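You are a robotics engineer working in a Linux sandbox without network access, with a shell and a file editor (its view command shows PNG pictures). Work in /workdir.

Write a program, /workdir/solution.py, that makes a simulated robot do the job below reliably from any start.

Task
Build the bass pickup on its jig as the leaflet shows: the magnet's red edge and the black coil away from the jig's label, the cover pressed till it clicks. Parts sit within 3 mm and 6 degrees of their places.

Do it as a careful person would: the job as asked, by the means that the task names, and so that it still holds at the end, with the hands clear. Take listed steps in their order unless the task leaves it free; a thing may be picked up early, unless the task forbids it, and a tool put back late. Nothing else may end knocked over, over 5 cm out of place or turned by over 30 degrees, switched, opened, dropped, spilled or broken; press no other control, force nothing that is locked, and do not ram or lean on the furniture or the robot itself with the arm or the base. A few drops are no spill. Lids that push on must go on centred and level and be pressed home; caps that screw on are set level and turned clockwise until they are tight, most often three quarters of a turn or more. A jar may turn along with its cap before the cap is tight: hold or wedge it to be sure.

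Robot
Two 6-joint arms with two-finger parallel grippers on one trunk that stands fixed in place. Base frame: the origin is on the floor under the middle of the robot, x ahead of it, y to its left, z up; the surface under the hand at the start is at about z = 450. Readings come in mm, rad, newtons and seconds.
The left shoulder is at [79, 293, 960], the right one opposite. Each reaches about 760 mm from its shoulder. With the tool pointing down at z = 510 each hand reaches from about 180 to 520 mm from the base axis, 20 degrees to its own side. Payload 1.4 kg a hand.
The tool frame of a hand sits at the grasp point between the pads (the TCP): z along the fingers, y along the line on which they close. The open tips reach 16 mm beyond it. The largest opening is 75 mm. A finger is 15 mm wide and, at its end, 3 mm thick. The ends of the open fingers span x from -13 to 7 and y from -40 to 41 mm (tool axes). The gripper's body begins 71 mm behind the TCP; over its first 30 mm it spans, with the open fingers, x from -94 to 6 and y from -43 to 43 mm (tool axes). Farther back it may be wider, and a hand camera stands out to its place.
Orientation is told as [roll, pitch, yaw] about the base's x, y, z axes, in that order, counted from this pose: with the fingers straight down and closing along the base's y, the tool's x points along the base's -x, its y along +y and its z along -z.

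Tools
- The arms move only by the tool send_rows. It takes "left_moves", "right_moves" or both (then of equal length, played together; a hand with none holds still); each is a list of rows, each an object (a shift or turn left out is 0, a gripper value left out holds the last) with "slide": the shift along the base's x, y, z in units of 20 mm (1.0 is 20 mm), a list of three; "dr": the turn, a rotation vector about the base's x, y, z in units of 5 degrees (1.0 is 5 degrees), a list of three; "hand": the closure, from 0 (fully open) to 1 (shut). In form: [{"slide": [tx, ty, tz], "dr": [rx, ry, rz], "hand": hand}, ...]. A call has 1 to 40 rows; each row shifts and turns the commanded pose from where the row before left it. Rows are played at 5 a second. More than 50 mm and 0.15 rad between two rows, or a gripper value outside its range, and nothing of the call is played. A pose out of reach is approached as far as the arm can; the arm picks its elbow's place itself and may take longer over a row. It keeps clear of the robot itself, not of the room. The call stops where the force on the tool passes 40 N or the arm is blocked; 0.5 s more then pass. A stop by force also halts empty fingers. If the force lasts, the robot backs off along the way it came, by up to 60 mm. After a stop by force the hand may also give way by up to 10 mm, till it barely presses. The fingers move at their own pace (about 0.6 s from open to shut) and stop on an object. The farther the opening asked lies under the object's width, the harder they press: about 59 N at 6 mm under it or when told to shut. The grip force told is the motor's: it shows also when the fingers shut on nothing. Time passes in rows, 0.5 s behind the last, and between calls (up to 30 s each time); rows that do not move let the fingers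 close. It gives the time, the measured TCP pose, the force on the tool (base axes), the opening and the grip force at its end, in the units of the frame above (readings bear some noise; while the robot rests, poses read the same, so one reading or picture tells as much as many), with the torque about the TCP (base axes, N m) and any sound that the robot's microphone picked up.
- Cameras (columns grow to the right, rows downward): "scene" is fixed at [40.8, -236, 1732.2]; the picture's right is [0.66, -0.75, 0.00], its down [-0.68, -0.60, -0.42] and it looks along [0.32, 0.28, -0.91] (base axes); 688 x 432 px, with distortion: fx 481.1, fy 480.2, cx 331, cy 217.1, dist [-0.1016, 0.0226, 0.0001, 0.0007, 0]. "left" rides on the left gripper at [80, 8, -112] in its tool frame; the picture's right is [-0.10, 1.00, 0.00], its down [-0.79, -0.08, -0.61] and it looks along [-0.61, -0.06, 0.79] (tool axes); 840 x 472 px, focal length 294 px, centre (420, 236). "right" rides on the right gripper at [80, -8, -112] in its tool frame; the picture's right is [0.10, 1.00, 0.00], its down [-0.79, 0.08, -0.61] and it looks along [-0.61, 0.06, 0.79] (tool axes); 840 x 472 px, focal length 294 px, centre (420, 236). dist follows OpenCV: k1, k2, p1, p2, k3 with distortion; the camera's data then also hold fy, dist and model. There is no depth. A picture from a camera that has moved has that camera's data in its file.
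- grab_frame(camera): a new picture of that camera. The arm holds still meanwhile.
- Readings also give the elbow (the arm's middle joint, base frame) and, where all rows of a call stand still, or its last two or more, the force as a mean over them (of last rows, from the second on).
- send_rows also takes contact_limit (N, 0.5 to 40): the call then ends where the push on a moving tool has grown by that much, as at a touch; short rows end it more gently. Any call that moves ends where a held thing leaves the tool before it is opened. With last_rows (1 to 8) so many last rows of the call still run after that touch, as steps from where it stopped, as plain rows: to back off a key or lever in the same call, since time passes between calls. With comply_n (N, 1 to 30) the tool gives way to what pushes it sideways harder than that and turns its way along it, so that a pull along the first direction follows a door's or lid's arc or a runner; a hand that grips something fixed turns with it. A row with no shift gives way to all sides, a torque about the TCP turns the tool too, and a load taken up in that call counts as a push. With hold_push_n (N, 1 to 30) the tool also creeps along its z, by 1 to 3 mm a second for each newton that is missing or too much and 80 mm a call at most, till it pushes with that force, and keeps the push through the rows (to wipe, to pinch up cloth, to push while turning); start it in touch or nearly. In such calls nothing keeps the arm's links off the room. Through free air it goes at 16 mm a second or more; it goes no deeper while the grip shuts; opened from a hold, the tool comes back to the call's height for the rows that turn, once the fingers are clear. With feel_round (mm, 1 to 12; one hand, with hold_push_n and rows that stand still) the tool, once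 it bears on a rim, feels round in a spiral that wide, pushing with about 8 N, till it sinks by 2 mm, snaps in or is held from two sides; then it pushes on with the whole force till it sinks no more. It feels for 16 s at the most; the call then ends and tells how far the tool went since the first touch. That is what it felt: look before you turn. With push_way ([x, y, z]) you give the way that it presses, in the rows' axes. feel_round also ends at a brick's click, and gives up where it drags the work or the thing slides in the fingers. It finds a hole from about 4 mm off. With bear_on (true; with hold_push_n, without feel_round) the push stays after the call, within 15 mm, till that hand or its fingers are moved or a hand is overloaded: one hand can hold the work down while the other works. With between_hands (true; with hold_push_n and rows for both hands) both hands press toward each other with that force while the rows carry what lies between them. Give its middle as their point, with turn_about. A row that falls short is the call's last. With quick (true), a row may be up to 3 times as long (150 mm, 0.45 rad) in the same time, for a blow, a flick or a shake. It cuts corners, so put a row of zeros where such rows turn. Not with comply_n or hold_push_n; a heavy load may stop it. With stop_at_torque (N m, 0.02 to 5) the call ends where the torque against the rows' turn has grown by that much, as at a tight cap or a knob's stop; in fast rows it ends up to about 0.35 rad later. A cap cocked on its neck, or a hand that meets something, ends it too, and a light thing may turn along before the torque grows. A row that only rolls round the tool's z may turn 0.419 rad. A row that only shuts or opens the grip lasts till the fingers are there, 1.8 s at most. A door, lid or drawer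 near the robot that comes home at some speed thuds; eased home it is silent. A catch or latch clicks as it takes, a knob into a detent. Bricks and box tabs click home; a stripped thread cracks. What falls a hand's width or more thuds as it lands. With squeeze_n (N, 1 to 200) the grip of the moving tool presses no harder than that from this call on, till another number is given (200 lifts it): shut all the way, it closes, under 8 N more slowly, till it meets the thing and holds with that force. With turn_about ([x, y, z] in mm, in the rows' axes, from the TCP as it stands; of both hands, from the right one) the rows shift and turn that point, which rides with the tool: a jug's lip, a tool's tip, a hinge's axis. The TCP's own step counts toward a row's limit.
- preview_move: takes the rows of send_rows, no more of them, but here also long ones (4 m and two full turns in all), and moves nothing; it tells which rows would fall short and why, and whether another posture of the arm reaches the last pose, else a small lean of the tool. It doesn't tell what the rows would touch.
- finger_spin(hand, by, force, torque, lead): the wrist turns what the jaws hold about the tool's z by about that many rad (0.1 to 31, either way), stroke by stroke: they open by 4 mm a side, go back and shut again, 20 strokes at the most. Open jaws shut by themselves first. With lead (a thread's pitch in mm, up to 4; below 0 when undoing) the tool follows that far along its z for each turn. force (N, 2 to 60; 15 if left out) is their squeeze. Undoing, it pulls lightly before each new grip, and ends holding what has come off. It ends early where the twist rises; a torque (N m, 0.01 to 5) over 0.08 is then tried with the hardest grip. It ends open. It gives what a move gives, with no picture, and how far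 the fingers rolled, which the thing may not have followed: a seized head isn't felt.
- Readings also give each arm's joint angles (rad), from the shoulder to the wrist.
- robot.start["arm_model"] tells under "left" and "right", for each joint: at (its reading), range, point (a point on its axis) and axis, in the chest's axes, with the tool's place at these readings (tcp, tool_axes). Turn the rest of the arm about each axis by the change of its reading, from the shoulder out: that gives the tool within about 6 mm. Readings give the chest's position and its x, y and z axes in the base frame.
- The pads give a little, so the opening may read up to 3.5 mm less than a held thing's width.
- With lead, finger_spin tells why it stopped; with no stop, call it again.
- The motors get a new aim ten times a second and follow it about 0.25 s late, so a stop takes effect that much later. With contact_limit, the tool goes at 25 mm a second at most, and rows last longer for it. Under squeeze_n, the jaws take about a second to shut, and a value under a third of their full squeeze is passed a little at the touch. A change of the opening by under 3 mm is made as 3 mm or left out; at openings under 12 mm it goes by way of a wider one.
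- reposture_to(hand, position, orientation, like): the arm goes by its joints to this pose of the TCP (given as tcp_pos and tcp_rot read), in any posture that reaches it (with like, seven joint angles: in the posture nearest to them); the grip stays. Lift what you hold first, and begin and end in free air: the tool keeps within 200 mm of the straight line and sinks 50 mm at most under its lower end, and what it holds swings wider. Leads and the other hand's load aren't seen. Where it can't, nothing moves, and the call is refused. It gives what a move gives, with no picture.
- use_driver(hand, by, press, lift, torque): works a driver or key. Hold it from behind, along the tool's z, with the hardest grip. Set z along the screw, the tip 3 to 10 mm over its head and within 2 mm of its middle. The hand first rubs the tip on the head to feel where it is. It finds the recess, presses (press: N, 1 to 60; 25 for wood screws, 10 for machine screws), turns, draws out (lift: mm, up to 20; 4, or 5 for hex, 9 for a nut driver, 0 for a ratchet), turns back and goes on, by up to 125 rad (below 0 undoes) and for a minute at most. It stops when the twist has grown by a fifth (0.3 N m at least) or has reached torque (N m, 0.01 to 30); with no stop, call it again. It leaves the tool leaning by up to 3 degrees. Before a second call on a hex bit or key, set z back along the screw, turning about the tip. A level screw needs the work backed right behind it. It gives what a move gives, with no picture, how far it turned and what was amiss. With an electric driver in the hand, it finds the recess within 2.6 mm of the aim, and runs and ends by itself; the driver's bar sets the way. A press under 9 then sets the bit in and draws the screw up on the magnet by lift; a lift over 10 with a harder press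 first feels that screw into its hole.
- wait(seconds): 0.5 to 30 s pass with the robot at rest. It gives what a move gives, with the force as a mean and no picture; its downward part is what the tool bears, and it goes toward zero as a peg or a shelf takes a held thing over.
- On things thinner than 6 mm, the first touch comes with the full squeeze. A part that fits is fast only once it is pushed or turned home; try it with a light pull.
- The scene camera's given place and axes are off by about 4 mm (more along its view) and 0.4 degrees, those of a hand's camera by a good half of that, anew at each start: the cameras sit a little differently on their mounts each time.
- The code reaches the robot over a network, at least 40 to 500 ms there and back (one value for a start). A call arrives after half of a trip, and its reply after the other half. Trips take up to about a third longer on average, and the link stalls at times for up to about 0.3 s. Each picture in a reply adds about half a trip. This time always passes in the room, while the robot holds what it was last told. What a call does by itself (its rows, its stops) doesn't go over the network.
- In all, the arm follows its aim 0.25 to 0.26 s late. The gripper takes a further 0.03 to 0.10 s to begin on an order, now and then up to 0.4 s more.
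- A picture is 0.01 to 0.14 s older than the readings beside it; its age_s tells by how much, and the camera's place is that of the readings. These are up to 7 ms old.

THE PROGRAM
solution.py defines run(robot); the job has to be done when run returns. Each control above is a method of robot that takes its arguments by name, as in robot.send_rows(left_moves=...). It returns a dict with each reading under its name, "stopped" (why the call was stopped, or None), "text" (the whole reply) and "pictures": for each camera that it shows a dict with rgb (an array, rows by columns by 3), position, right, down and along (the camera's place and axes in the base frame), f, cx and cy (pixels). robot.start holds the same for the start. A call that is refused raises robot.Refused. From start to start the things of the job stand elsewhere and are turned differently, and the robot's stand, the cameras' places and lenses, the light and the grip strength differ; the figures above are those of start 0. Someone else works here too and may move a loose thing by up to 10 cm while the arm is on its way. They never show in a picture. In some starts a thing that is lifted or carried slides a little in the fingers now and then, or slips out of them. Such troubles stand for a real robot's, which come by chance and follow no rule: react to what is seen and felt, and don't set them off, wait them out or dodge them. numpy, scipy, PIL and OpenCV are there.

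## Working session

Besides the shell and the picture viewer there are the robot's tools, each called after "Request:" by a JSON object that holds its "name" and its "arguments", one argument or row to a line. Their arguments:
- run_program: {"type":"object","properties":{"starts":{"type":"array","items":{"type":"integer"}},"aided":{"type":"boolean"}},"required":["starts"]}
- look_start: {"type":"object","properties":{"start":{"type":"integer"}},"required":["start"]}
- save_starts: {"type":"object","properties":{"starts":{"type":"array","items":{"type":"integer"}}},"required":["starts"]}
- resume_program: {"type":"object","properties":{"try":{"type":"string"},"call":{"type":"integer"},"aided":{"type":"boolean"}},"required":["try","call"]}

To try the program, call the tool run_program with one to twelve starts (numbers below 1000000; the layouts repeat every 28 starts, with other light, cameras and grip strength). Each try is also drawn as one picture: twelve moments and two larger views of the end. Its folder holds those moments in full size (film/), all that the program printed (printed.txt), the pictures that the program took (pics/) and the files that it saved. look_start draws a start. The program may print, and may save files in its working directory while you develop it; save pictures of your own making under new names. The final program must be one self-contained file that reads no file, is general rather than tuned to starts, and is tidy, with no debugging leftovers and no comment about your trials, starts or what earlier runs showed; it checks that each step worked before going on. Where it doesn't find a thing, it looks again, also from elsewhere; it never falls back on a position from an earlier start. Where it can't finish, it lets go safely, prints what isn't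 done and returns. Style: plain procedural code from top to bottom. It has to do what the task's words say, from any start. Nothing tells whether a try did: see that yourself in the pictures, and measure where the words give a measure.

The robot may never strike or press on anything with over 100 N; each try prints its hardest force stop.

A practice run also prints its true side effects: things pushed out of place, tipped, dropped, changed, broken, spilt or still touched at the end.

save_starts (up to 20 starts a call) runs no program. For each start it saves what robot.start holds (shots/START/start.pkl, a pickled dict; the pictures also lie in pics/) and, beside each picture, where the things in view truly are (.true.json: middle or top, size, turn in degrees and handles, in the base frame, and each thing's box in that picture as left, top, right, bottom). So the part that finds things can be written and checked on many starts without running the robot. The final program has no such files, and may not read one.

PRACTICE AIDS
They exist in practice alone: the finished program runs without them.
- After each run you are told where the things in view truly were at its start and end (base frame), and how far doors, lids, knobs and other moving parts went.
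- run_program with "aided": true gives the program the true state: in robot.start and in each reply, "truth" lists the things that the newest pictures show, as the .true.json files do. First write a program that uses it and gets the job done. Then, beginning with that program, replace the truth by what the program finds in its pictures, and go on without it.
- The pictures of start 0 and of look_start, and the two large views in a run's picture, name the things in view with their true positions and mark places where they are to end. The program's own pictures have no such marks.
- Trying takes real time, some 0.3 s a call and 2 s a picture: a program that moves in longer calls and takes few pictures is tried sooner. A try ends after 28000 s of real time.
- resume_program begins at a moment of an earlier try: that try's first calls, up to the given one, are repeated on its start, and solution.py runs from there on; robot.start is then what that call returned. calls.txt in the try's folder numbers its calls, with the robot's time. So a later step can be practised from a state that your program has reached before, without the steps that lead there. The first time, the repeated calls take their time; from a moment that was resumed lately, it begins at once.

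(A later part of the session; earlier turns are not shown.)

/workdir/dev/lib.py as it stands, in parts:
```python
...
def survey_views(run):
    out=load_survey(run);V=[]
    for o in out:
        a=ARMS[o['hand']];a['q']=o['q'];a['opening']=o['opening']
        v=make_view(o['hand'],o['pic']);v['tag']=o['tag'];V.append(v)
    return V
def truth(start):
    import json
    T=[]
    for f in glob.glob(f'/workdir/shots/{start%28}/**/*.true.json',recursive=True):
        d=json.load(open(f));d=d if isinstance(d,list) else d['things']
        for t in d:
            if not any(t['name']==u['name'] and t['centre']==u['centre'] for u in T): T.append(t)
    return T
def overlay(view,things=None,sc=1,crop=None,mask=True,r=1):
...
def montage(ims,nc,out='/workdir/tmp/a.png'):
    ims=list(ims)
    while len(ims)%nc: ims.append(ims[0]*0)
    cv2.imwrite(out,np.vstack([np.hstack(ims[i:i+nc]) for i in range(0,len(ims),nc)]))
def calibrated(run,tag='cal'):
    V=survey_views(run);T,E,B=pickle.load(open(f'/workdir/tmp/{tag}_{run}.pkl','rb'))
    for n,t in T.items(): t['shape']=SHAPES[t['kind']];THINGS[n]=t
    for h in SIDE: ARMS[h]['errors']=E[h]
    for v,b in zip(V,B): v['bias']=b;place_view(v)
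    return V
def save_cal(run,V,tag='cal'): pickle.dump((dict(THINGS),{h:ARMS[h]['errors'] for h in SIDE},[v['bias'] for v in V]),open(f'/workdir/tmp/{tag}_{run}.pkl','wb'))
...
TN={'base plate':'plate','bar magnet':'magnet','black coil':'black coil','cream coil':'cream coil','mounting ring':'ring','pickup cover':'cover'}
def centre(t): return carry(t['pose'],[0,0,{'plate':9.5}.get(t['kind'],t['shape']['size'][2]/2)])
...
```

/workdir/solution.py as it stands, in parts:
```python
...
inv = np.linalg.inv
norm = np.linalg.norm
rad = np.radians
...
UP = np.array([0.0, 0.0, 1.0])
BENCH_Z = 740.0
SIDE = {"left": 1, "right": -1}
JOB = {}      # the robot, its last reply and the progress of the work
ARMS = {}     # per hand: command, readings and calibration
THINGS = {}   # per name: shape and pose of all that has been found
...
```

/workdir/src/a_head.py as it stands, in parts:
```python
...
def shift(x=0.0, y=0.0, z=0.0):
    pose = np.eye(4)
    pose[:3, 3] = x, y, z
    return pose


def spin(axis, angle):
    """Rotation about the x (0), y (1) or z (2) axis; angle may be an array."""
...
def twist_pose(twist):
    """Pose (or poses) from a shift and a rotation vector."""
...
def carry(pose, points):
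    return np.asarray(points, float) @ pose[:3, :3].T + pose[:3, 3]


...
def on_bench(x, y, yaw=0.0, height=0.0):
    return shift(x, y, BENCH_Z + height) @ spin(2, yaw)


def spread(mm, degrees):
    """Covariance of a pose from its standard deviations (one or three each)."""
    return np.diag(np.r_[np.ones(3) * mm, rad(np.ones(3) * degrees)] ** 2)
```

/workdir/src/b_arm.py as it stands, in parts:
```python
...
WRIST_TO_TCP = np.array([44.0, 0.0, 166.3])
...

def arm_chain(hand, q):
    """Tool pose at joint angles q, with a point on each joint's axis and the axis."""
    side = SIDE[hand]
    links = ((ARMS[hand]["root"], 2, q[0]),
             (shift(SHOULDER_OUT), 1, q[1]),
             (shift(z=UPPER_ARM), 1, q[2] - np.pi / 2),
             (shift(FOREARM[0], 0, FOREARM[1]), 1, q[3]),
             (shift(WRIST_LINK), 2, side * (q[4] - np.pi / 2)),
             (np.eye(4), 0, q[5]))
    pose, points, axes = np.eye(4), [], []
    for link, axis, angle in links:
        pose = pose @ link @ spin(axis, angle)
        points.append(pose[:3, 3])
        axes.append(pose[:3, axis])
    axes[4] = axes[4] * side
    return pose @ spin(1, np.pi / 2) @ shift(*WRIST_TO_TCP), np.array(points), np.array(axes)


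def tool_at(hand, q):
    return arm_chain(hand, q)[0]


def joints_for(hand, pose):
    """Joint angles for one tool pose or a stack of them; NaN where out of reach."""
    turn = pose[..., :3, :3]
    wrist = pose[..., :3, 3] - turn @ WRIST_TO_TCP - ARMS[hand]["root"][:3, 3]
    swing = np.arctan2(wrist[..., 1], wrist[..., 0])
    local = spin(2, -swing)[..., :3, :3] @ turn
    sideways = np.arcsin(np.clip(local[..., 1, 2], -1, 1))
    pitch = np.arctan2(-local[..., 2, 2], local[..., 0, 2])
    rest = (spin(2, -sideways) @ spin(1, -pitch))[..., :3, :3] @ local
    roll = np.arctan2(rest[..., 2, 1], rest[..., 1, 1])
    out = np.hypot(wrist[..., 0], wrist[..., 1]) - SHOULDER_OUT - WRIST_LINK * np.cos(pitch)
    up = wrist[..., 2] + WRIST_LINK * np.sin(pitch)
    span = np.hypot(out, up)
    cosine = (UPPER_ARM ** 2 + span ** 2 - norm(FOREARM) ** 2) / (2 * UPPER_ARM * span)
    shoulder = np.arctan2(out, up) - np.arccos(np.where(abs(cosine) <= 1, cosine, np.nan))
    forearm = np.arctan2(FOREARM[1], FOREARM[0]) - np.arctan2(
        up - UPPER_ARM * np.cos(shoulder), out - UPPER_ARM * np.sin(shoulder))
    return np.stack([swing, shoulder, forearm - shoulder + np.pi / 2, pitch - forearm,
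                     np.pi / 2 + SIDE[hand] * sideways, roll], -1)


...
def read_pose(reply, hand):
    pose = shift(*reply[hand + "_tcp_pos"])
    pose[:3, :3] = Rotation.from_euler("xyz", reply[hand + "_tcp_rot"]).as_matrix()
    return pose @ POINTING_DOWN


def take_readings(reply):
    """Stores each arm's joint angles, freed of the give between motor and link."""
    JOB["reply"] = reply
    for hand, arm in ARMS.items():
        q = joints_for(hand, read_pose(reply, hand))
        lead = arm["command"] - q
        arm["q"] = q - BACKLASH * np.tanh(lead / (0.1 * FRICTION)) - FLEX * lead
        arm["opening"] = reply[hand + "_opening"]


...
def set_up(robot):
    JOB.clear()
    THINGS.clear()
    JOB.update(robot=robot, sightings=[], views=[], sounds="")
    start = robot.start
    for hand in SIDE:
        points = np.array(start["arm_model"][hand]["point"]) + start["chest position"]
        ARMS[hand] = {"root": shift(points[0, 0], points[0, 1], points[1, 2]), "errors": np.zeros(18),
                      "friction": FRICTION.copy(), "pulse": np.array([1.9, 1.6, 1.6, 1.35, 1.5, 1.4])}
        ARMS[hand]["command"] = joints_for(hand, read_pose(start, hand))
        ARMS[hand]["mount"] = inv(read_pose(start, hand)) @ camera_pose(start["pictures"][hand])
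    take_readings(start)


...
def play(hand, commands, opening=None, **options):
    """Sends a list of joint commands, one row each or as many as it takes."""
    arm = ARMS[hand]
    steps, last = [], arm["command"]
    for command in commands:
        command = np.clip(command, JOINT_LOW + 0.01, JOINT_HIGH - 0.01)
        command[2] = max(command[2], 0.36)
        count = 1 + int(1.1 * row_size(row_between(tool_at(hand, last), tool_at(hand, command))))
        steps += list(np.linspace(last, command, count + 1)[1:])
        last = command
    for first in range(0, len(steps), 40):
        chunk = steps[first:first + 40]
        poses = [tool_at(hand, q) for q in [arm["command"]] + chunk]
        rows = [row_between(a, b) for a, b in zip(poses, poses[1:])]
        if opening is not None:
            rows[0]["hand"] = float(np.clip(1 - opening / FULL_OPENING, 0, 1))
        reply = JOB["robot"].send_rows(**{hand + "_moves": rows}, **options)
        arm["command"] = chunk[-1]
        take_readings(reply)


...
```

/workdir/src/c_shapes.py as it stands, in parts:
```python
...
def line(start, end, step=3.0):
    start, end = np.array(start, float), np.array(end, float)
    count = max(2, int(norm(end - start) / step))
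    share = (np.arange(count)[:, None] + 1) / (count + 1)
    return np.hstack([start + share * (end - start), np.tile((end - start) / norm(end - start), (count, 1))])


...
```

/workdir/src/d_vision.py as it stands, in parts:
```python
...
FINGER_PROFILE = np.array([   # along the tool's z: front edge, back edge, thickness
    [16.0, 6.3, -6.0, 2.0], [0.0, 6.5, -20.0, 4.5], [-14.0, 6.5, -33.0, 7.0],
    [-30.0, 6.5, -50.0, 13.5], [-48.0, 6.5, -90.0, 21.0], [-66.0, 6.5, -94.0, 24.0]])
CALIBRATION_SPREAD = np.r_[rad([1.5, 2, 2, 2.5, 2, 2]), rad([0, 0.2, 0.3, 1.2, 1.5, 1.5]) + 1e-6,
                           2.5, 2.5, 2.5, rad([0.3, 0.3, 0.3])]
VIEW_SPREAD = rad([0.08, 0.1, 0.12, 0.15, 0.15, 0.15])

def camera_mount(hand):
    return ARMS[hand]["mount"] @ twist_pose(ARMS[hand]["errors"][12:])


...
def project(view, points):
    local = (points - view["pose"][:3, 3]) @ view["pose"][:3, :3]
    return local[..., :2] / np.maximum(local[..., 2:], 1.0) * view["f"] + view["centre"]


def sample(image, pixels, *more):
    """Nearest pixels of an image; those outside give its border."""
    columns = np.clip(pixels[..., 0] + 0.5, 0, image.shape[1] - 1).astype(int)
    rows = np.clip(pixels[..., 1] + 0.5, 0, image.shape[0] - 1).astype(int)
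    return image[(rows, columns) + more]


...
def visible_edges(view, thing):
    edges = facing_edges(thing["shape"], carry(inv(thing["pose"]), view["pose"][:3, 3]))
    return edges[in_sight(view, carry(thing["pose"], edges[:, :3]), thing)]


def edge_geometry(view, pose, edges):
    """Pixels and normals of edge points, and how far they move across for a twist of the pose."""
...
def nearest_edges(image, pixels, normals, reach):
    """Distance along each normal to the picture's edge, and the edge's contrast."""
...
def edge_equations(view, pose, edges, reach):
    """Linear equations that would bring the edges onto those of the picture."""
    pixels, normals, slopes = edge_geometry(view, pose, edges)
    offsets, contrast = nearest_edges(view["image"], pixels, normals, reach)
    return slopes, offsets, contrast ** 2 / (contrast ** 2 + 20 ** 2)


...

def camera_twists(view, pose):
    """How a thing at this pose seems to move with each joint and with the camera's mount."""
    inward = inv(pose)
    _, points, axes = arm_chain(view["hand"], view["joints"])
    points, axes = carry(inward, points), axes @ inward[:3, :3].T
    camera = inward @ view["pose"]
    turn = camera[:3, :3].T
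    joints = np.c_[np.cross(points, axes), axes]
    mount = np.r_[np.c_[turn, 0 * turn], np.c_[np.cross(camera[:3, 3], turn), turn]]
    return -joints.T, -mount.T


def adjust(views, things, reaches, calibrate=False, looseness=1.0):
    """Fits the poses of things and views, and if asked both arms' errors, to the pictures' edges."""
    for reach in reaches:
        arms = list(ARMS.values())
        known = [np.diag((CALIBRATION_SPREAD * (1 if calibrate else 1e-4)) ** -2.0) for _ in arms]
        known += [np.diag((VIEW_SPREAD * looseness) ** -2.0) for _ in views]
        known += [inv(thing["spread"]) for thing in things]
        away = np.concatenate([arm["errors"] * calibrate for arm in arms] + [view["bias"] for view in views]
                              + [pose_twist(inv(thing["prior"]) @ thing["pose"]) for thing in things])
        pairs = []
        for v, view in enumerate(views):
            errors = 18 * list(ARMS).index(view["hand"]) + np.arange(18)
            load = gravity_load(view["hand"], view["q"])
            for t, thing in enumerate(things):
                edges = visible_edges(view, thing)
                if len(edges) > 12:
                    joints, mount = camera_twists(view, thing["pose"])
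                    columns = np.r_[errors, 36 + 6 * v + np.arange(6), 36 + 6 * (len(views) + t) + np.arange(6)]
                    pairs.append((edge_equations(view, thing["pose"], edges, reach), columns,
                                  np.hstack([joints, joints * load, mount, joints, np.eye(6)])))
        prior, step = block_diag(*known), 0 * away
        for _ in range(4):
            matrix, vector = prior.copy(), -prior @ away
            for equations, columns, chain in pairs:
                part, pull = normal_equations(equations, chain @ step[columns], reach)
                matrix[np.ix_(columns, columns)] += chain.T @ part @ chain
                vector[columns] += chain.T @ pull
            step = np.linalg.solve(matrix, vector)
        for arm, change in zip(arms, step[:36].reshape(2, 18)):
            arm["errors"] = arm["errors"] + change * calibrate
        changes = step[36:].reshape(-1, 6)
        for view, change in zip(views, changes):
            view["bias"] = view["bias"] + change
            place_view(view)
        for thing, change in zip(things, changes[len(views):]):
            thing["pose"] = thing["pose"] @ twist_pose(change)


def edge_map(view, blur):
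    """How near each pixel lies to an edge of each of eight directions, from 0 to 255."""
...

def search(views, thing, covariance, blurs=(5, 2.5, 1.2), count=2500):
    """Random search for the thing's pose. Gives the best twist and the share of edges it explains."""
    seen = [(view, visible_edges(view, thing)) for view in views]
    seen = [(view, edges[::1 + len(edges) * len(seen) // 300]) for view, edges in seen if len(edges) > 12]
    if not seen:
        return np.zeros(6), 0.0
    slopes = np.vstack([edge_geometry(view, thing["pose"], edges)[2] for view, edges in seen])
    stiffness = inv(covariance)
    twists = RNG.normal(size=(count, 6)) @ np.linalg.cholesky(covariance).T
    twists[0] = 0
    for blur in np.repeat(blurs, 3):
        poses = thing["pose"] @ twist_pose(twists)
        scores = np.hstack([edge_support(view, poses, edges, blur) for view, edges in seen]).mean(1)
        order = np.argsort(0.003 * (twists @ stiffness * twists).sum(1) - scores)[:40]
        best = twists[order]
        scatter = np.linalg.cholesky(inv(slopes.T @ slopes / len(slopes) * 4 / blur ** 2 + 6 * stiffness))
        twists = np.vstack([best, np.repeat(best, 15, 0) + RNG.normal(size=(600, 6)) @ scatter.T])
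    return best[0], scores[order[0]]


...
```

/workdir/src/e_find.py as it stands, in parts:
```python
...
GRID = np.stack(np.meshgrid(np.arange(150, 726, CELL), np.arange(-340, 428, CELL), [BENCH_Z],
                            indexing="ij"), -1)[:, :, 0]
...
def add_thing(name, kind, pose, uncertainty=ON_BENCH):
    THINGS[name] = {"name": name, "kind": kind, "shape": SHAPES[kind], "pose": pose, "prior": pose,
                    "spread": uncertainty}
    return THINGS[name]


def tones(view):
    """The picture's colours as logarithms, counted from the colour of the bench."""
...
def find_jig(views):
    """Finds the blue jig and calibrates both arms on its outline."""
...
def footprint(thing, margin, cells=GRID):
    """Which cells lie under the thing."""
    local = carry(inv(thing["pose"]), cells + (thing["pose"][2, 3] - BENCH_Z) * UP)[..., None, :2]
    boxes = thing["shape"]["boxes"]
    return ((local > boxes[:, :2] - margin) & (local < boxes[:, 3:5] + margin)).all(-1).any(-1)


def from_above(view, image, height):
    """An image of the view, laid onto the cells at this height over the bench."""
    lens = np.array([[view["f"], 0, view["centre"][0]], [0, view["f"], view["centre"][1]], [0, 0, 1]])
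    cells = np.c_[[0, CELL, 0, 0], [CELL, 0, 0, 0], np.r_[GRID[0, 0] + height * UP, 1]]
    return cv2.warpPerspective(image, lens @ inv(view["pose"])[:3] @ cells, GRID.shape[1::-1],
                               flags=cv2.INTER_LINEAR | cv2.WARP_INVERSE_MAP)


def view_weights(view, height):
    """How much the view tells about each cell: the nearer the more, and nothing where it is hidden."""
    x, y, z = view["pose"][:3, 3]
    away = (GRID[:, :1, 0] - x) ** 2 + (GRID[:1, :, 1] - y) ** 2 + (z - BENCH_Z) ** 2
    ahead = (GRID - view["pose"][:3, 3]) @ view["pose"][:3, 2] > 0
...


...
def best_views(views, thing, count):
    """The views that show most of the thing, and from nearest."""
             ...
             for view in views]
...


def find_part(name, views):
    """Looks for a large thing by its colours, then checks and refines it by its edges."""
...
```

```bash
cd /workdir && python - <<'E'
s=open('src/b_arm.py').read()
s=s.replace('''def arm_chain(hand, q):
    """Tool pose at joint angles q, with a point on each joint's axis and the axis."""
    side = SIDE[hand]
    links = ((ARMS[hand]["root"], 2, q[0]),''','''# An arm's errors: six each of joint offsets, sag under load, camera mount and root.
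USUAL_ERRORS = np.r_[np.zeros(6), rad([0, 0.06, 0.03, 0.45, 0.75, 0]), np.zeros(6), 0, 0, -1.5, 0, rad(-0.7), 0]
ERROR_SPREAD = np.r_[rad([2, 1, 1, 2.5, 2, 2]), rad([0.001, 0.06, 0.12, 0.3, 0.4, 0.001]),
                     2.2, 2.2, 2.8, rad([0.3, 0.3, 0.3]), 3, 2, 3, rad([0.25, 0.5, 0.001])]


def arm_root(hand, as_read=False):
    return ARMS[hand]["root"] @ twist_pose(ARMS[hand]["errors"][18:] * (not as_read))


def arm_chain(hand, q, as_read=False):
    """Tool pose at joint angles q, with a point on each joint's axis and the axis."""
    side = SIDE[hand]
    links = ((arm_root(hand, as_read), 2, q[0]),''')
s=s.replace('''def tool_at(hand, q):
    return arm_chain(hand, q)[0]''','''def tool_at(hand, q, as_read=False):
    return arm_chain(hand, q, as_read)[0]''')
s=s.replace('''def joints_for(hand, pose):
    """Joint angles for one tool pose or a stack of them; NaN where out of reach."""
''','''def joints_for(hand, pose, as_read=False):
    """Joint angles for one tool pose or a stack of them; NaN where out of reach."""
    pose = inv(arm_root(hand, as_read)) @ pose
''').replace(''' - turn @ WRIST_TO_TCP - ARMS[hand]["root"][:3, 3]''',''' - turn @ WRIST_TO_TCP''')
s=s.replace("joints_for(hand, read_pose(reply, hand))","joints_for(hand, read_pose(reply, hand), True)").replace("joints_for(hand, read_pose(start, hand))","joints_for(hand, read_pose(start, hand), True)")
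s=s.replace('"errors": np.zeros(18),','"errors": USUAL_ERRORS,').replace("poses = [tool_at(hand, q) for q in [arm","poses = [tool_at(hand, q, True) for q in [arm")
open('src/b_arm.py','w').write(s)
s=open('src/d_vision.py').read()
a=s.index('CALIBRATION_SPREAD = ');b=s.index('VIEW_SPREAD')
s=s[:a]+s[b:]
s=s.replace('["errors"][12:])','["errors"][12:18])').replace("VIEW_SPREAD = rad([0.08, 0.1, 0.12, 0.15, 0.15, 0.15])","VIEW_SPREAD = rad([0.07, 0.08, 0.1, 0.12, 0.12, 0.12])")
a=s.index('def camera_twists');b=s.index('def adjust')
s=s[:a]+'''def camera_twists(view, pose):
    """How a thing at this pose seems to move with each joint, the camera's mount and the arm's root."""
    inward = inv(pose)
    _, points, axes = arm_chain(view["hand"], view["joints"])
    points, axes = carry(inward, points), axes @ inward[:3, :3].T
    twists = [np.c_[np.cross(points, axes), axes]]
    for frame in (inward @ view["pose"], inward @ arm_root(view["hand"])):
        turn = frame[:3, :3].T
        twists.append(np.r_[np.c_[turn, 0 * turn], np.c_[np.cross(frame[:3, 3], turn), turn]])
    return [-twist.T for twist in twists]


def finger_edges(opening):
    """The contours of the finger ends that the camera sees, in the tool frame."""
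    z, front, back, thickness = FINGER_PROFILE[:3].T
    edges = []
    for j in BOTH:
        inner, outer = j * opening / 2, j * (opening / 2 + thickness)
        edges += [line((front[k], outer[k], z[k]), (front[k + 1], outer[k + 1], z[k + 1]), 1.5) for k in (0, 1)]
        edges.append(line((front[0], inner, z[0]), (front[0], outer[0], z[0]), 0.5))
    return np.vstack(edges)


'''+s[b:]
s=s.replace("CALIBRATION_SPREAD","ERROR_SPREAD").replace('''[arm["errors"] * calibrate for arm in arms] + [view["bias"] for view in views]
''','''[(arm["errors"] - USUAL_ERRORS) * calibrate for arm in arms]
                              + [view["bias"] for view in views]
''').replace('errors = 18 * list(ARMS).index(view["hand"]) + np.arange(18)','errors = 24 * list(ARMS).index(view["hand"]) + np.arange(24)').replace("36 + 6","48 + 6").replace("step[:36].reshape(2, 18)","step[:48].reshape(2, 24)").replace("step[36:]","step[48:]").replace("joints, mount = camera_twists","joints, mount, root = camera_twists").replace("mount, joints, np.eye(6)","mount, root, joints, np.eye(6)")
open('src/d_vision.py','w').write(s)
E
cat > tmp/t.py <<'E'
import sys;sys.path.insert(0,'dev')
from lib import *
ims=[]
for run in ['010_start0','011_start1','011_start16','011_start21','011_start12']:
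    V=survey_views(run);t0=time.time();find_jig(V)
    for n in LOOKS: find_part(n,V)
    adjust(V,list(THINGS.values()),(4,3,2,2,1.5),calibrate=True);save_cal(run,V,'parts')
    print(run,round(time.time()-t0),np.degrees(np.std([v['bias'] for v in V],0)),[ARMS[h]['errors'][12:15] for h in SIDE],{n:round(float(t['score'][0]),2) for n,t in THINGS.items() if n!='jig'})
    for k,(y) in((0,-37.5),(0,37.5),(3,0),(14,37.5),(18,0)):
        v=V[k];c=project(v,carry(v['tool'],[6,y,5]));o=(c-[30,30]).astype(int);sc=6
        im=cv2.resize(v['rgb'][o[1]:o[1]+60,o[0]:o[0]+60,::-1],None,fx=sc,fy=sc,interpolation=cv2.INTER_CUBIC);im=(255*(im/255)**.7).astype(np.uint8)
        for p in project(v,carry(v['tool'],np.vstack([finger_edges(v['opening'])[:,:3],[(x,y,z) for x,z in((-6,16),(-20,0),(6.5,0),(6.5,8),(0,16))]]))): cv2.circle(im,tuple((((p-o+.5)*sc-.5)*16).astype(int).tolist()),20,(255,0,255),-1,cv2.LINE_AA,4)
        ims.append(im)
montage(ims,5)
E
python tmp/t.py
```

```text
010_start0 39 [0.04 0.02 0.03 0.06 0.06 0.05] [array([-0.1 ,  1.43,  3.8 ]), array([ 0.55, -1.8 , -4.55])] {'rack': 0.76, 'cover': 0.78, 'ring': 0.82, 'cream coil': 0.67, 'black coil': 0.75, 'magnet': 0.8, 'plate': 0.72, 'rest': 0.74}
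011_start1 34 [0.05 0.02 0.03 0.05 0.04 0.05] [array([ 0.43, -1.2 , -4.74]), array([-2.32,  0.13, -0.21])] {'rack': 0.71, 'cover': 0.74, 'ring': 0.76, 'cream coil': 0.67, 'black coil': 0.75, 'magnet': 0.8, 'plate': 0.65, 'rest': 0.76}
011_start16 33 [0.05 0.08 0.1  0.08 0.06 0.07] [array([ 0.75, -0.49,  1.06]), array([-0.2 , -3.44, -2.48])] {'rack': 0.72, 'cover': 0.66, 'ring': 0.79, 'cream coil': 0.66, 'black coil': 0.71, 'magnet': 0.78, 'plate': 0.75, 'rest': 0.34}
011_start21 35 [0.05 0.02 0.03 0.04 0.05 0.05] [array([ 1.57, -0.21, -1.91]), array([-1.72, -0.46,  1.58])] {'rack': 0.76, 'cover': 0.74, 'ring': 0.82, 'cream coil': 0.65, 'black coil': 0.68, 'magnet': 0.8, 'plate': 0.78, 'rest': 0.78}
011_start12 34 [0.06 0.02 0.03 0.04 0.05 0.05] [array([ 0.33, -3.32,  3.24]), array([ 0.61, -0.01,  1.29])] {'rack': 0.8, 'cover': 0.79, 'ring': 0.82, 'cream coil': 0.7, 'black coil': 0.67, 'magnet': 0.85, 'plate': 0.78, 'rest': 0.41}
```

View /workdir/tmp/a.png

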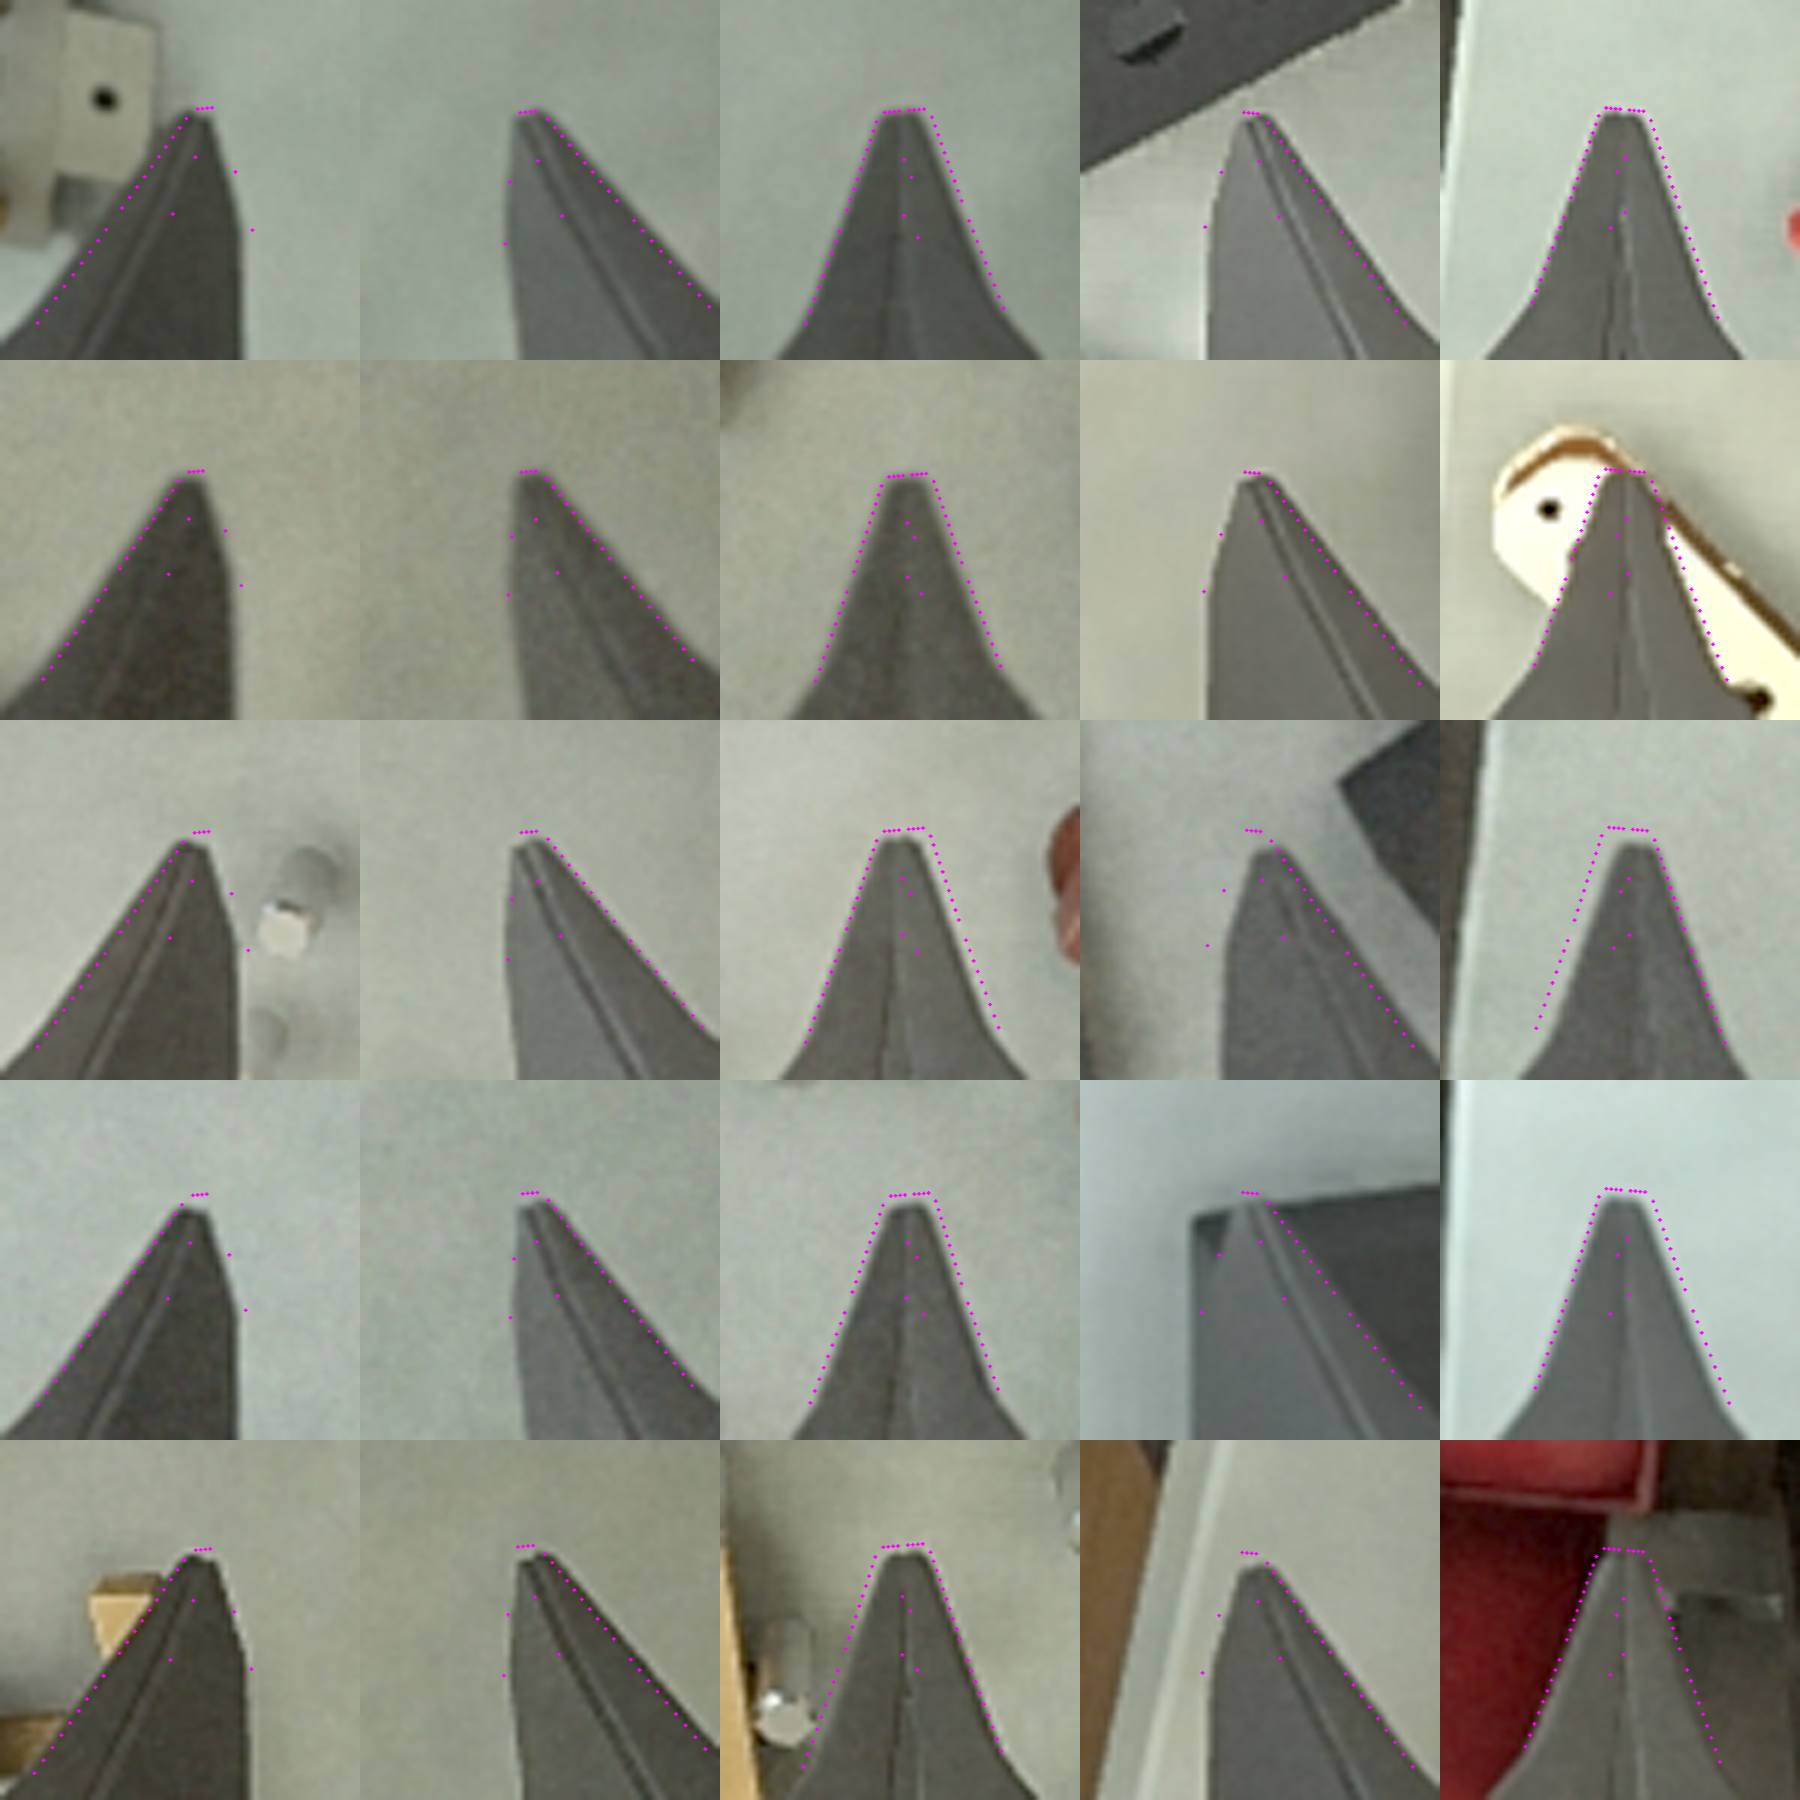

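```bash
cd /workdir && python - <<'E'
s=open('src/d_vision.py').read()
a=s.index('def finger_edges');b=s.index('def adjust')
s=s[:a]+'''def finger_edges(opening):
    """The contours of the open fingers' ends that the camera sees, in the tool frame."""
    z, front, back, thickness = FINGER_PROFILE[:3].T
    edges = []
    for j in BOTH:
        inner, outer = j * opening / 2, j * (opening / 2 + thickness)
        edges += [line((front[k], outer[k], z[k]), (front[k + 1], outer[k + 1], z[k + 1]), 1.5) for k in (0, 1)]
        edges.append(line((front[0], inner, z[0]), (front[0], outer[0], z[0]), 0.3))
        edges.append(line((back[0], inner, z[0]), (back[1], inner, z[1]), 1.5))
    return np.vstack(edges)


'''+s[b:]
s=s.replace('''            for t, thing in enumerate(things):
                edges = visible''','''            if calibrate and view["opening"] > 60:
                pairs.append((edge_equations(view, view["tool"], finger_edges(view["opening"]), reach + 2),
                              errors[12:18], camera_twists(view, view["tool"])[1]))
            for t, thing in enumerate(things):
                edges = visible''')
open('src/d_vision.py','w').write(s)
E
cat > tmp/t.py <<'E'
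import sys;sys.path.insert(0,'dev')
from lib import *
import lib
from scipy.optimize import least_squares
W=[]
for run in ['010_start0','011_start1','011_start16','011_start21','011_start12']:
    V=calibrated(run,'parts');W+=[V[0],V[14]]
P0=FINGER_PROFILE.copy();idx=[(0,1),(0,2),(1,2),(0,3),(1,3),(2,3)]
x=np.zeros(6+3*len(W))
for reach in(5,3,2,2):
    def setp(x):
        FINGER_PROFILE[:]=P0
        for k,i in enumerate(idx): FINGER_PROFILE[i]+=x[k]
    setp(x);E0=finger_edges(75);obs=[]
    for k,v in enumerate(W):
        T=v['tool']@shift(*x[6+3*k:9+3*k]);p,n,_=edge_geometry(v,T,E0);o,c=nearest_edges(v['image'],p,n,reach);obs.append((p+o[:,None]*n,n,c>15))
    def f(x):
        setp(x);E=finger_edges(75)
        if len(E)!=len(E0): E=E[np.argmin(norm(E0[:,None,:3]-E[:,:3],axis=2),1)]
        return np.concatenate([(((project(v,carry(v['tool'],E[:,:3]+x[6+3*k:9+3*k]))-p)*n).sum(1)*ok) for k,(v,(p,n,ok)) in enumerate(zip(W,obs))]+[x[:6]*.5,x[6:]*.7])
    s=least_squares(f,x,loss='soft_l1',f_scale=.3);x=s.x
setp(x);print(FINGER_PROFILE[:3],x[6:].reshape(-1,3),np.median(abs(s.fun)))
E
python tmp/t.py
```

```text
[[ 16.     6.18  -3.99   2.96]
 [  0.     6.5  -18.1    5.52]
 [-14.     6.5  -33.     8.28]] [[-0.04 -0.32 -0.26]
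 [-0.43  0.16 -0.02]
 [-0.37 -0.2  -0.09]
 [-0.33  0.12  0.27]
 [-0.65 -0.58 -0.35]
 [-0.44  0.74 -1.29]
 [-0.51 -0.1  -1.  ]
 [-1.68 -0.29  1.56]
 [-0.44  0.1  -0.46]
 [-0.58  0.13 -0.63]] 0.16713480849670553
```

```bash
cd /workdir && python - <<'E'
s=open('src/d_vision.py').read()
s=s.replace("""    [16.0, 6.3, -6.0, 2.0], [0.0, 6.5, -20.0, 4.5], [-14.0, 6.5, -33.0, 7.0],
    [-30.0, 6.5, -50.0, 13.5], [-48.0, 6.5, -90.0, 21.0], [-66.0, 6.5, -94.0, 24.0]])""","""    [15.9, 5.7, -4.5, 2.9], [0.0, 6.0, -18.6, 5.5], [-14.0, 6.0, -33.0, 8.3],
    [-30.0, 6.5, -50.0, 14.5], [-48.0, 6.5, -90.0, 22.0], [-66.0, 6.5, -94.0, 24.0]])""")
open('src/d_vision.py','w').write(s)
E
cat >> dev/lib.py <<'E'
def truth_frame(run):
    TT=truth(int(run.split('start')[1]));T={TN[t['name']]:t for t in TT if t['name'] in TN and TN[t['name']] in THINGS}
    B=np.array([centre(THINGS[n])[:2] for n in T]);A=np.array([T[n]['centre'][:2] for n in T])
    a,b=A-A.mean(0),B-B.mean(0);th=np.arctan2((a[:,0]*b[:,1]-a[:,1]*b[:,0]).sum(),(a*b).sum())
    G=shift(*B.mean(0))@spin(2,th)@shift(*-A.mean(0))
    return G,[dict(t,centre=carry(G,t['centre'])) for t in TT]
E
cat > tmp/t.py <<'E'
import sys;sys.path.insert(0,'dev')
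from lib import *
ims=[]
for run in ['010_start0','011_start1','011_start16','011_start21','011_start12']:
    V=calibrated(run,'parts');adjust(V,list(THINGS.values()),(3,2,2,1.5),calibrate=True);save_cal(run,V,'parts')
    G,T=truth_frame(run)
    if run in('010_start0','011_start21'):
      for t in T:
        if t['name']=='pole piece':
            p=add_thing('p','pole',shift(*(t['centre']-12*UP)))
            for k,v in enumerate((best_views(V,p,6)+V)[:6]): ims.append(overlay(v,[p] if k==0 else [],3,(*project(v,t['centre']),50,50),False,.8))
montage(ims,12)
E
python tmp/t.py
```

```text
(no output)
```

View /workdir/tmp/a.png

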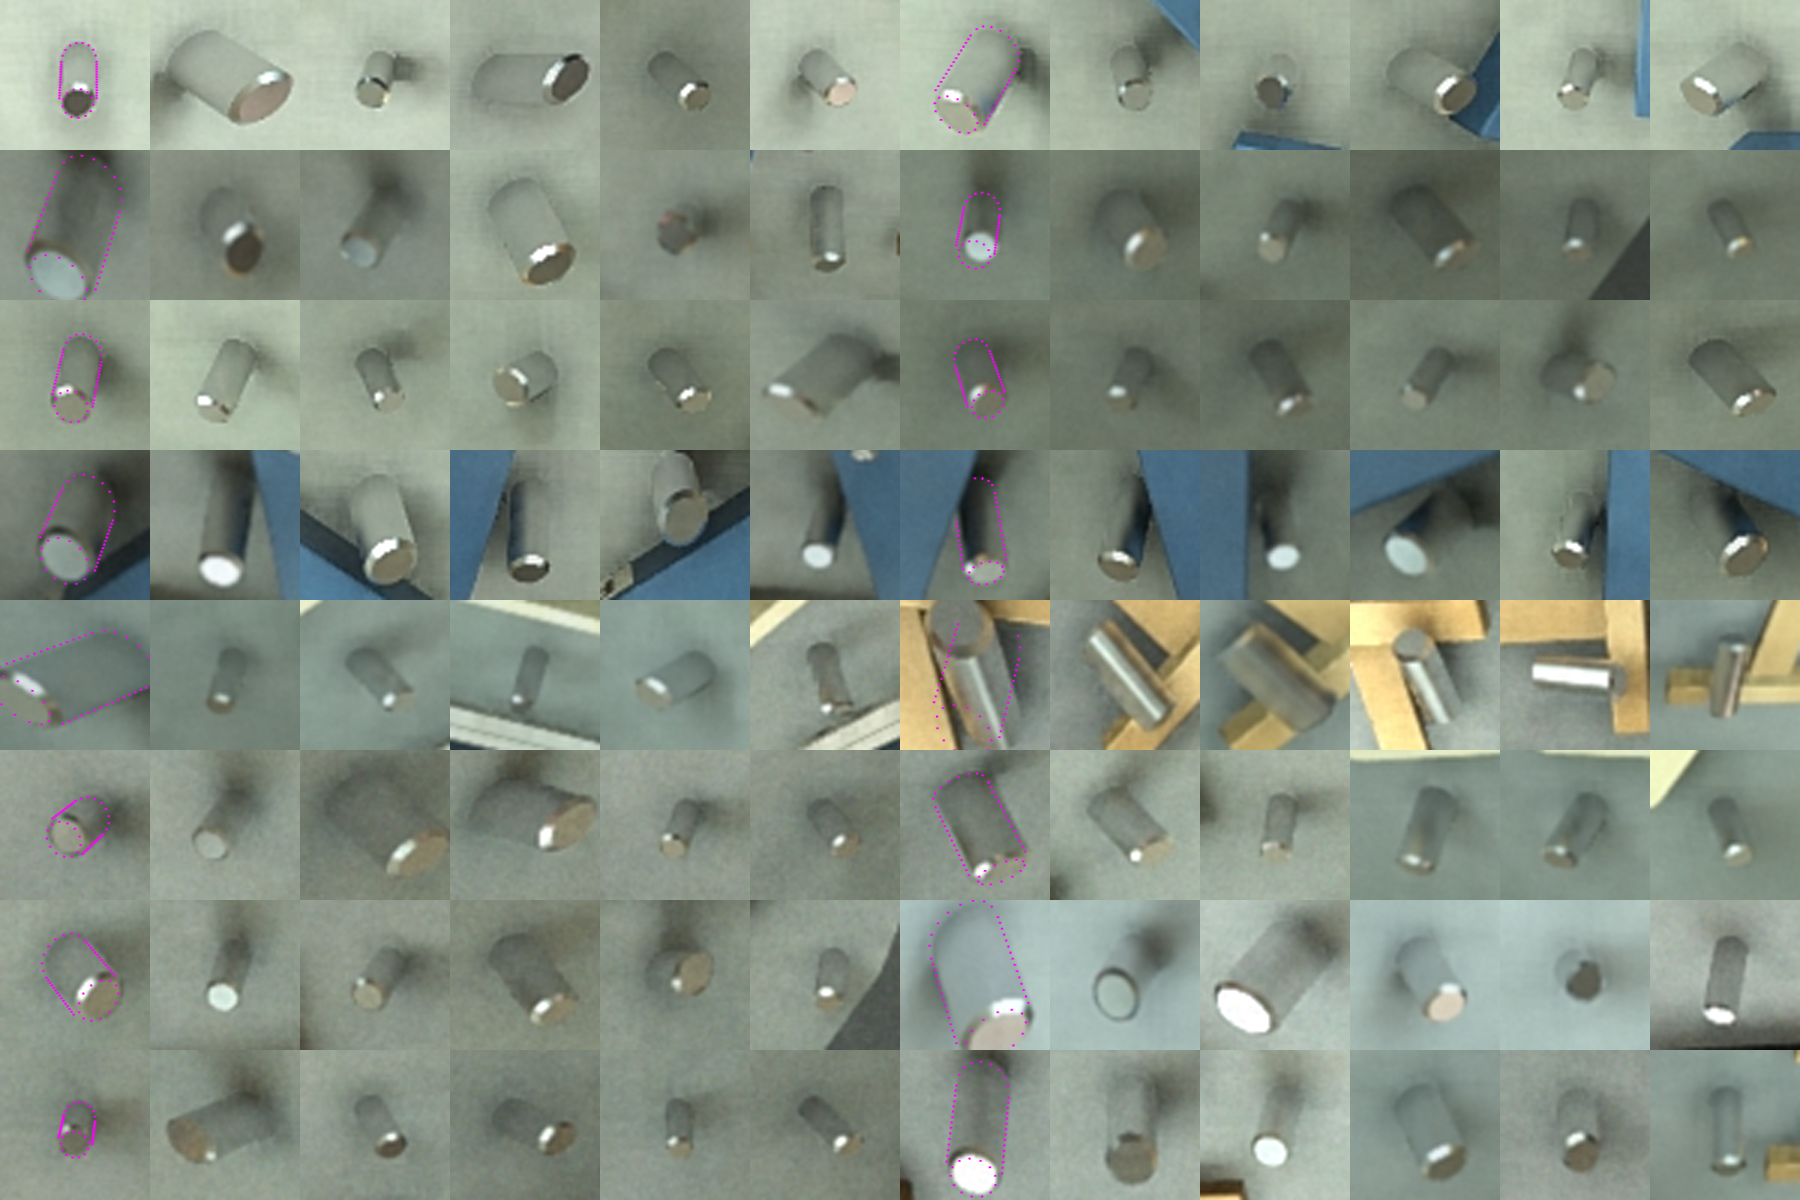

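```bash
cd /workdir && cat >> src/e_find.py <<'E'


STANDING = spread([5, 5, 0.3], [0.2, 0.2, 0.01])
FALLEN = spread(4, [10, 10, 0.01])


def stray_edges(view):
    """How dense the edges lie that no known thing accounts for."""
    edges = edge_map(view, 0).max(2) / np.float32(255)
    known = np.zeros(edges.shape, np.uint8)
    for thing in THINGS.values():
        points = visible_edges(view, thing)
        for start, end in zip(*(project(view, carry(thing["pose"], points[:, :3] + s * 2 * points[:, 3:])) for s in BOTH)):
            cv2.line(known, start.round().astype(int).tolist(), end.round().astype(int).tolist(), 1, 4)
    return cv2.GaussianBlur(edges * (edges > 0.4) * (known == 0), (0, 0), 3)


def support_height(x, y):
    """The top of whatever known thing lies at this spot, counted from the bench."""
    height = 0.0
    for thing in THINGS.values():
        local = carry(inv(thing["pose"]), [x, y, thing["pose"][2, 3]])
        for corners in thing["shape"]["boxes"]:
            if (local[:2] > corners[:2]).all() and (local[:2] < corners[3:5]).all():
                height = max(height, thing["pose"][2, 3] + corners[5] - BENCH_Z)
    return height


def fit_pole(views, x, y, fallen):
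    """The best standing or fallen pole near a spot: its score, pose and uncertainty."""
    floor = support_height(x, y)
    poses = [on_bench(x, y, 0, floor)]
    if fallen:
        poses = [on_bench(x, y, turn, floor + POLE_RADIUS + 12.5 * np.sin(slope)) @ spin(1, np.pi / 2 - slope)
                 @ shift(z=-12.5) for turn in rad(np.arange(0, 360, 20)) for slope in rad([0, 22]) if slope or turn < 3]
    pole = {"shape": SHAPES["pole"], "pose": poses[0]}
    views = best_views(views, pole, 7)
    if fallen:
        rough = [search(views, dict(pole, pose=pose), spread([3, 3, 3], 1), (2.5,), 40, 4)[1] for pose in poses]
        pole["pose"] = poses[int(np.argmax(rough))]
    for share in (0.6, 0.25):
        twist, score = search(views, pole, (FALLEN if fallen else STANDING) * share ** 2, (2.5, 1.2), 200, 12)
        pole["pose"] = pole["pose"] @ twist_pose(twist)
    middle = carry(pole["pose"], [0, 0, 12.5])
    colours = np.reshape([sample(tones(view), project(view, middle)) for view in views], (-1, 3))
    if len(views) < 2 or np.median(colours) < -0.7 or np.median(np.ptp(colours, axis=1)) > 0.3:
        score = 0.0
    return score - 0.08 * fallen, pole["pose"], FALLEN if fallen else STANDING


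def pole_spots(views):
    """Spots where many views agree on stray edges, the likeliest first, with whether they are low."""
    strays = [np.minimum(stray_edges(view), 0.15) for view in views]
    spots = []
    for height in (23, 7):
        weights = [np.sqrt(view_weights(view, height)) for view in views]
        votes = sum(weight * from_above(view, stray, height)
                    for view, stray, weight in zip(views, strays, weights)) / (sum(weights) + 0.3)
        votes = cv2.GaussianBlur(votes, (0, 0), 1)
        votes -= cv2.morphologyEx(votes, cv2.MORPH_OPEN, np.ones((15, 15)))
        for thing in THINGS.values():
            if thing["kind"] not in ("rack", "rest"):
                votes[footprint(thing, 2)] = 0
        peaks = np.argwhere((votes == cv2.dilate(votes, np.ones((7, 7)))) & (votes > 0.025))
        spots += [(votes[i, j], *GRID[i, j, :2], height < 15) for i, j in peaks]
        JOB["votes", height] = votes
    return sorted(spots, reverse=True)
E
python - <<'E'
s=open('/workdir/src/d_vision.py').read()
s=s.replace("count=2500):","count=2500, keep=40):").replace("scores)[:40]","scores)[:keep]").replace("RNG.normal(size=(600, 6))","RNG.normal(size=(15 * len(best), 6))")
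open('/workdir/src/d_vision.py','w').write(s)
E
cat > tmp/t.py <<'E'
import sys;sys.path.insert(0,'dev')
from lib import *
ims=[]
for run in ['010_start0','011_start1','011_start16','011_start21','011_start12']:
    V=calibrated(run,'parts');G,T=truth_frame(run);P=np.array([t['centre'] for t in T if t['name']=='pole piece'])
    t0=time.time();S=pole_spots(V);print(run,len(S),len(P),time.time()-t0)
    im=np.dstack([JOB['votes',7]*0,JOB['votes',7],JOB['votes',23]])*2000;im=cv2.resize(np.clip(im,0,255).astype(np.uint8),None,fx=1.6,fy=1.6)
    for p in P: cv2.circle(im,(int((p[1]+340)*.8),int((p[0]-150)*.8)),12,(255,255,0))
    ims.append(im[::-1,::-1])
    print([(k,round(float(s[0]),3),int(s[3])) for k,s in enumerate(S) if norm(P[:,:2]-s[1:3],axis=1).min()<6])
montage(ims,3)
E
python tmp/t.py
```

```text
010_start0 419 8 4.976680040359497
[(3, 0.103, 0), (6, 0.099, 0), (8, 0.098, 1), (9, 0.098, 0), (11, 0.096, 1), (16, 0.094, 0), (17, 0.094, 0), (18, 0.093, 1), (19, 0.092, 1), (24, 0.087, 0), (36, 0.082, 0), (54, 0.075, 0)]
011_start1 429 8 3.99186635017395
[(2, 0.098, 0), (3, 0.097, 0), (7, 0.09, 1), (10, 0.087, 0), (11, 0.087, 0), (12, 0.087, 1), (16, 0.084, 0), (26, 0.077, 1), (44, 0.069, 0), (71, 0.062, 0)]
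011_start16 327 8 3.6773128509521484
[(3, 0.089, 0), (4, 0.087, 1), (16, 0.079, 0), (45, 0.067, 0), (48, 0.066, 1), (52, 0.065, 1), (62, 0.061, 0), (66, 0.061, 0), (67, 0.06, 1), (157, 0.041, 0), (169, 0.038, 1), (256, 0.029, 0)]
011_start21 321 8 3.579251766204834
[(0, 0.109, 1), (2, 0.104, 0), (4, 0.094, 0), (13, 0.082, 0), (15, 0.08, 1), (18, 0.079, 0), (30, 0.072, 1), (32, 0.071, 1), (39, 0.069, 0), (40, 0.069, 0), (53, 0.066, 1), (82, 0.054, 0), (115, 0.046, 0)]
011_start12 305 8 3.541487216949463
[(7, 0.084, 0), (9, 0.084, 1), (12, 0.083, 0), (26, 0.078, 0), (30, 0.076, 0), (41, 0.073, 0), (43, 0.073, 0), (70, 0.063, 0), (106, 0.054, 1)]
```

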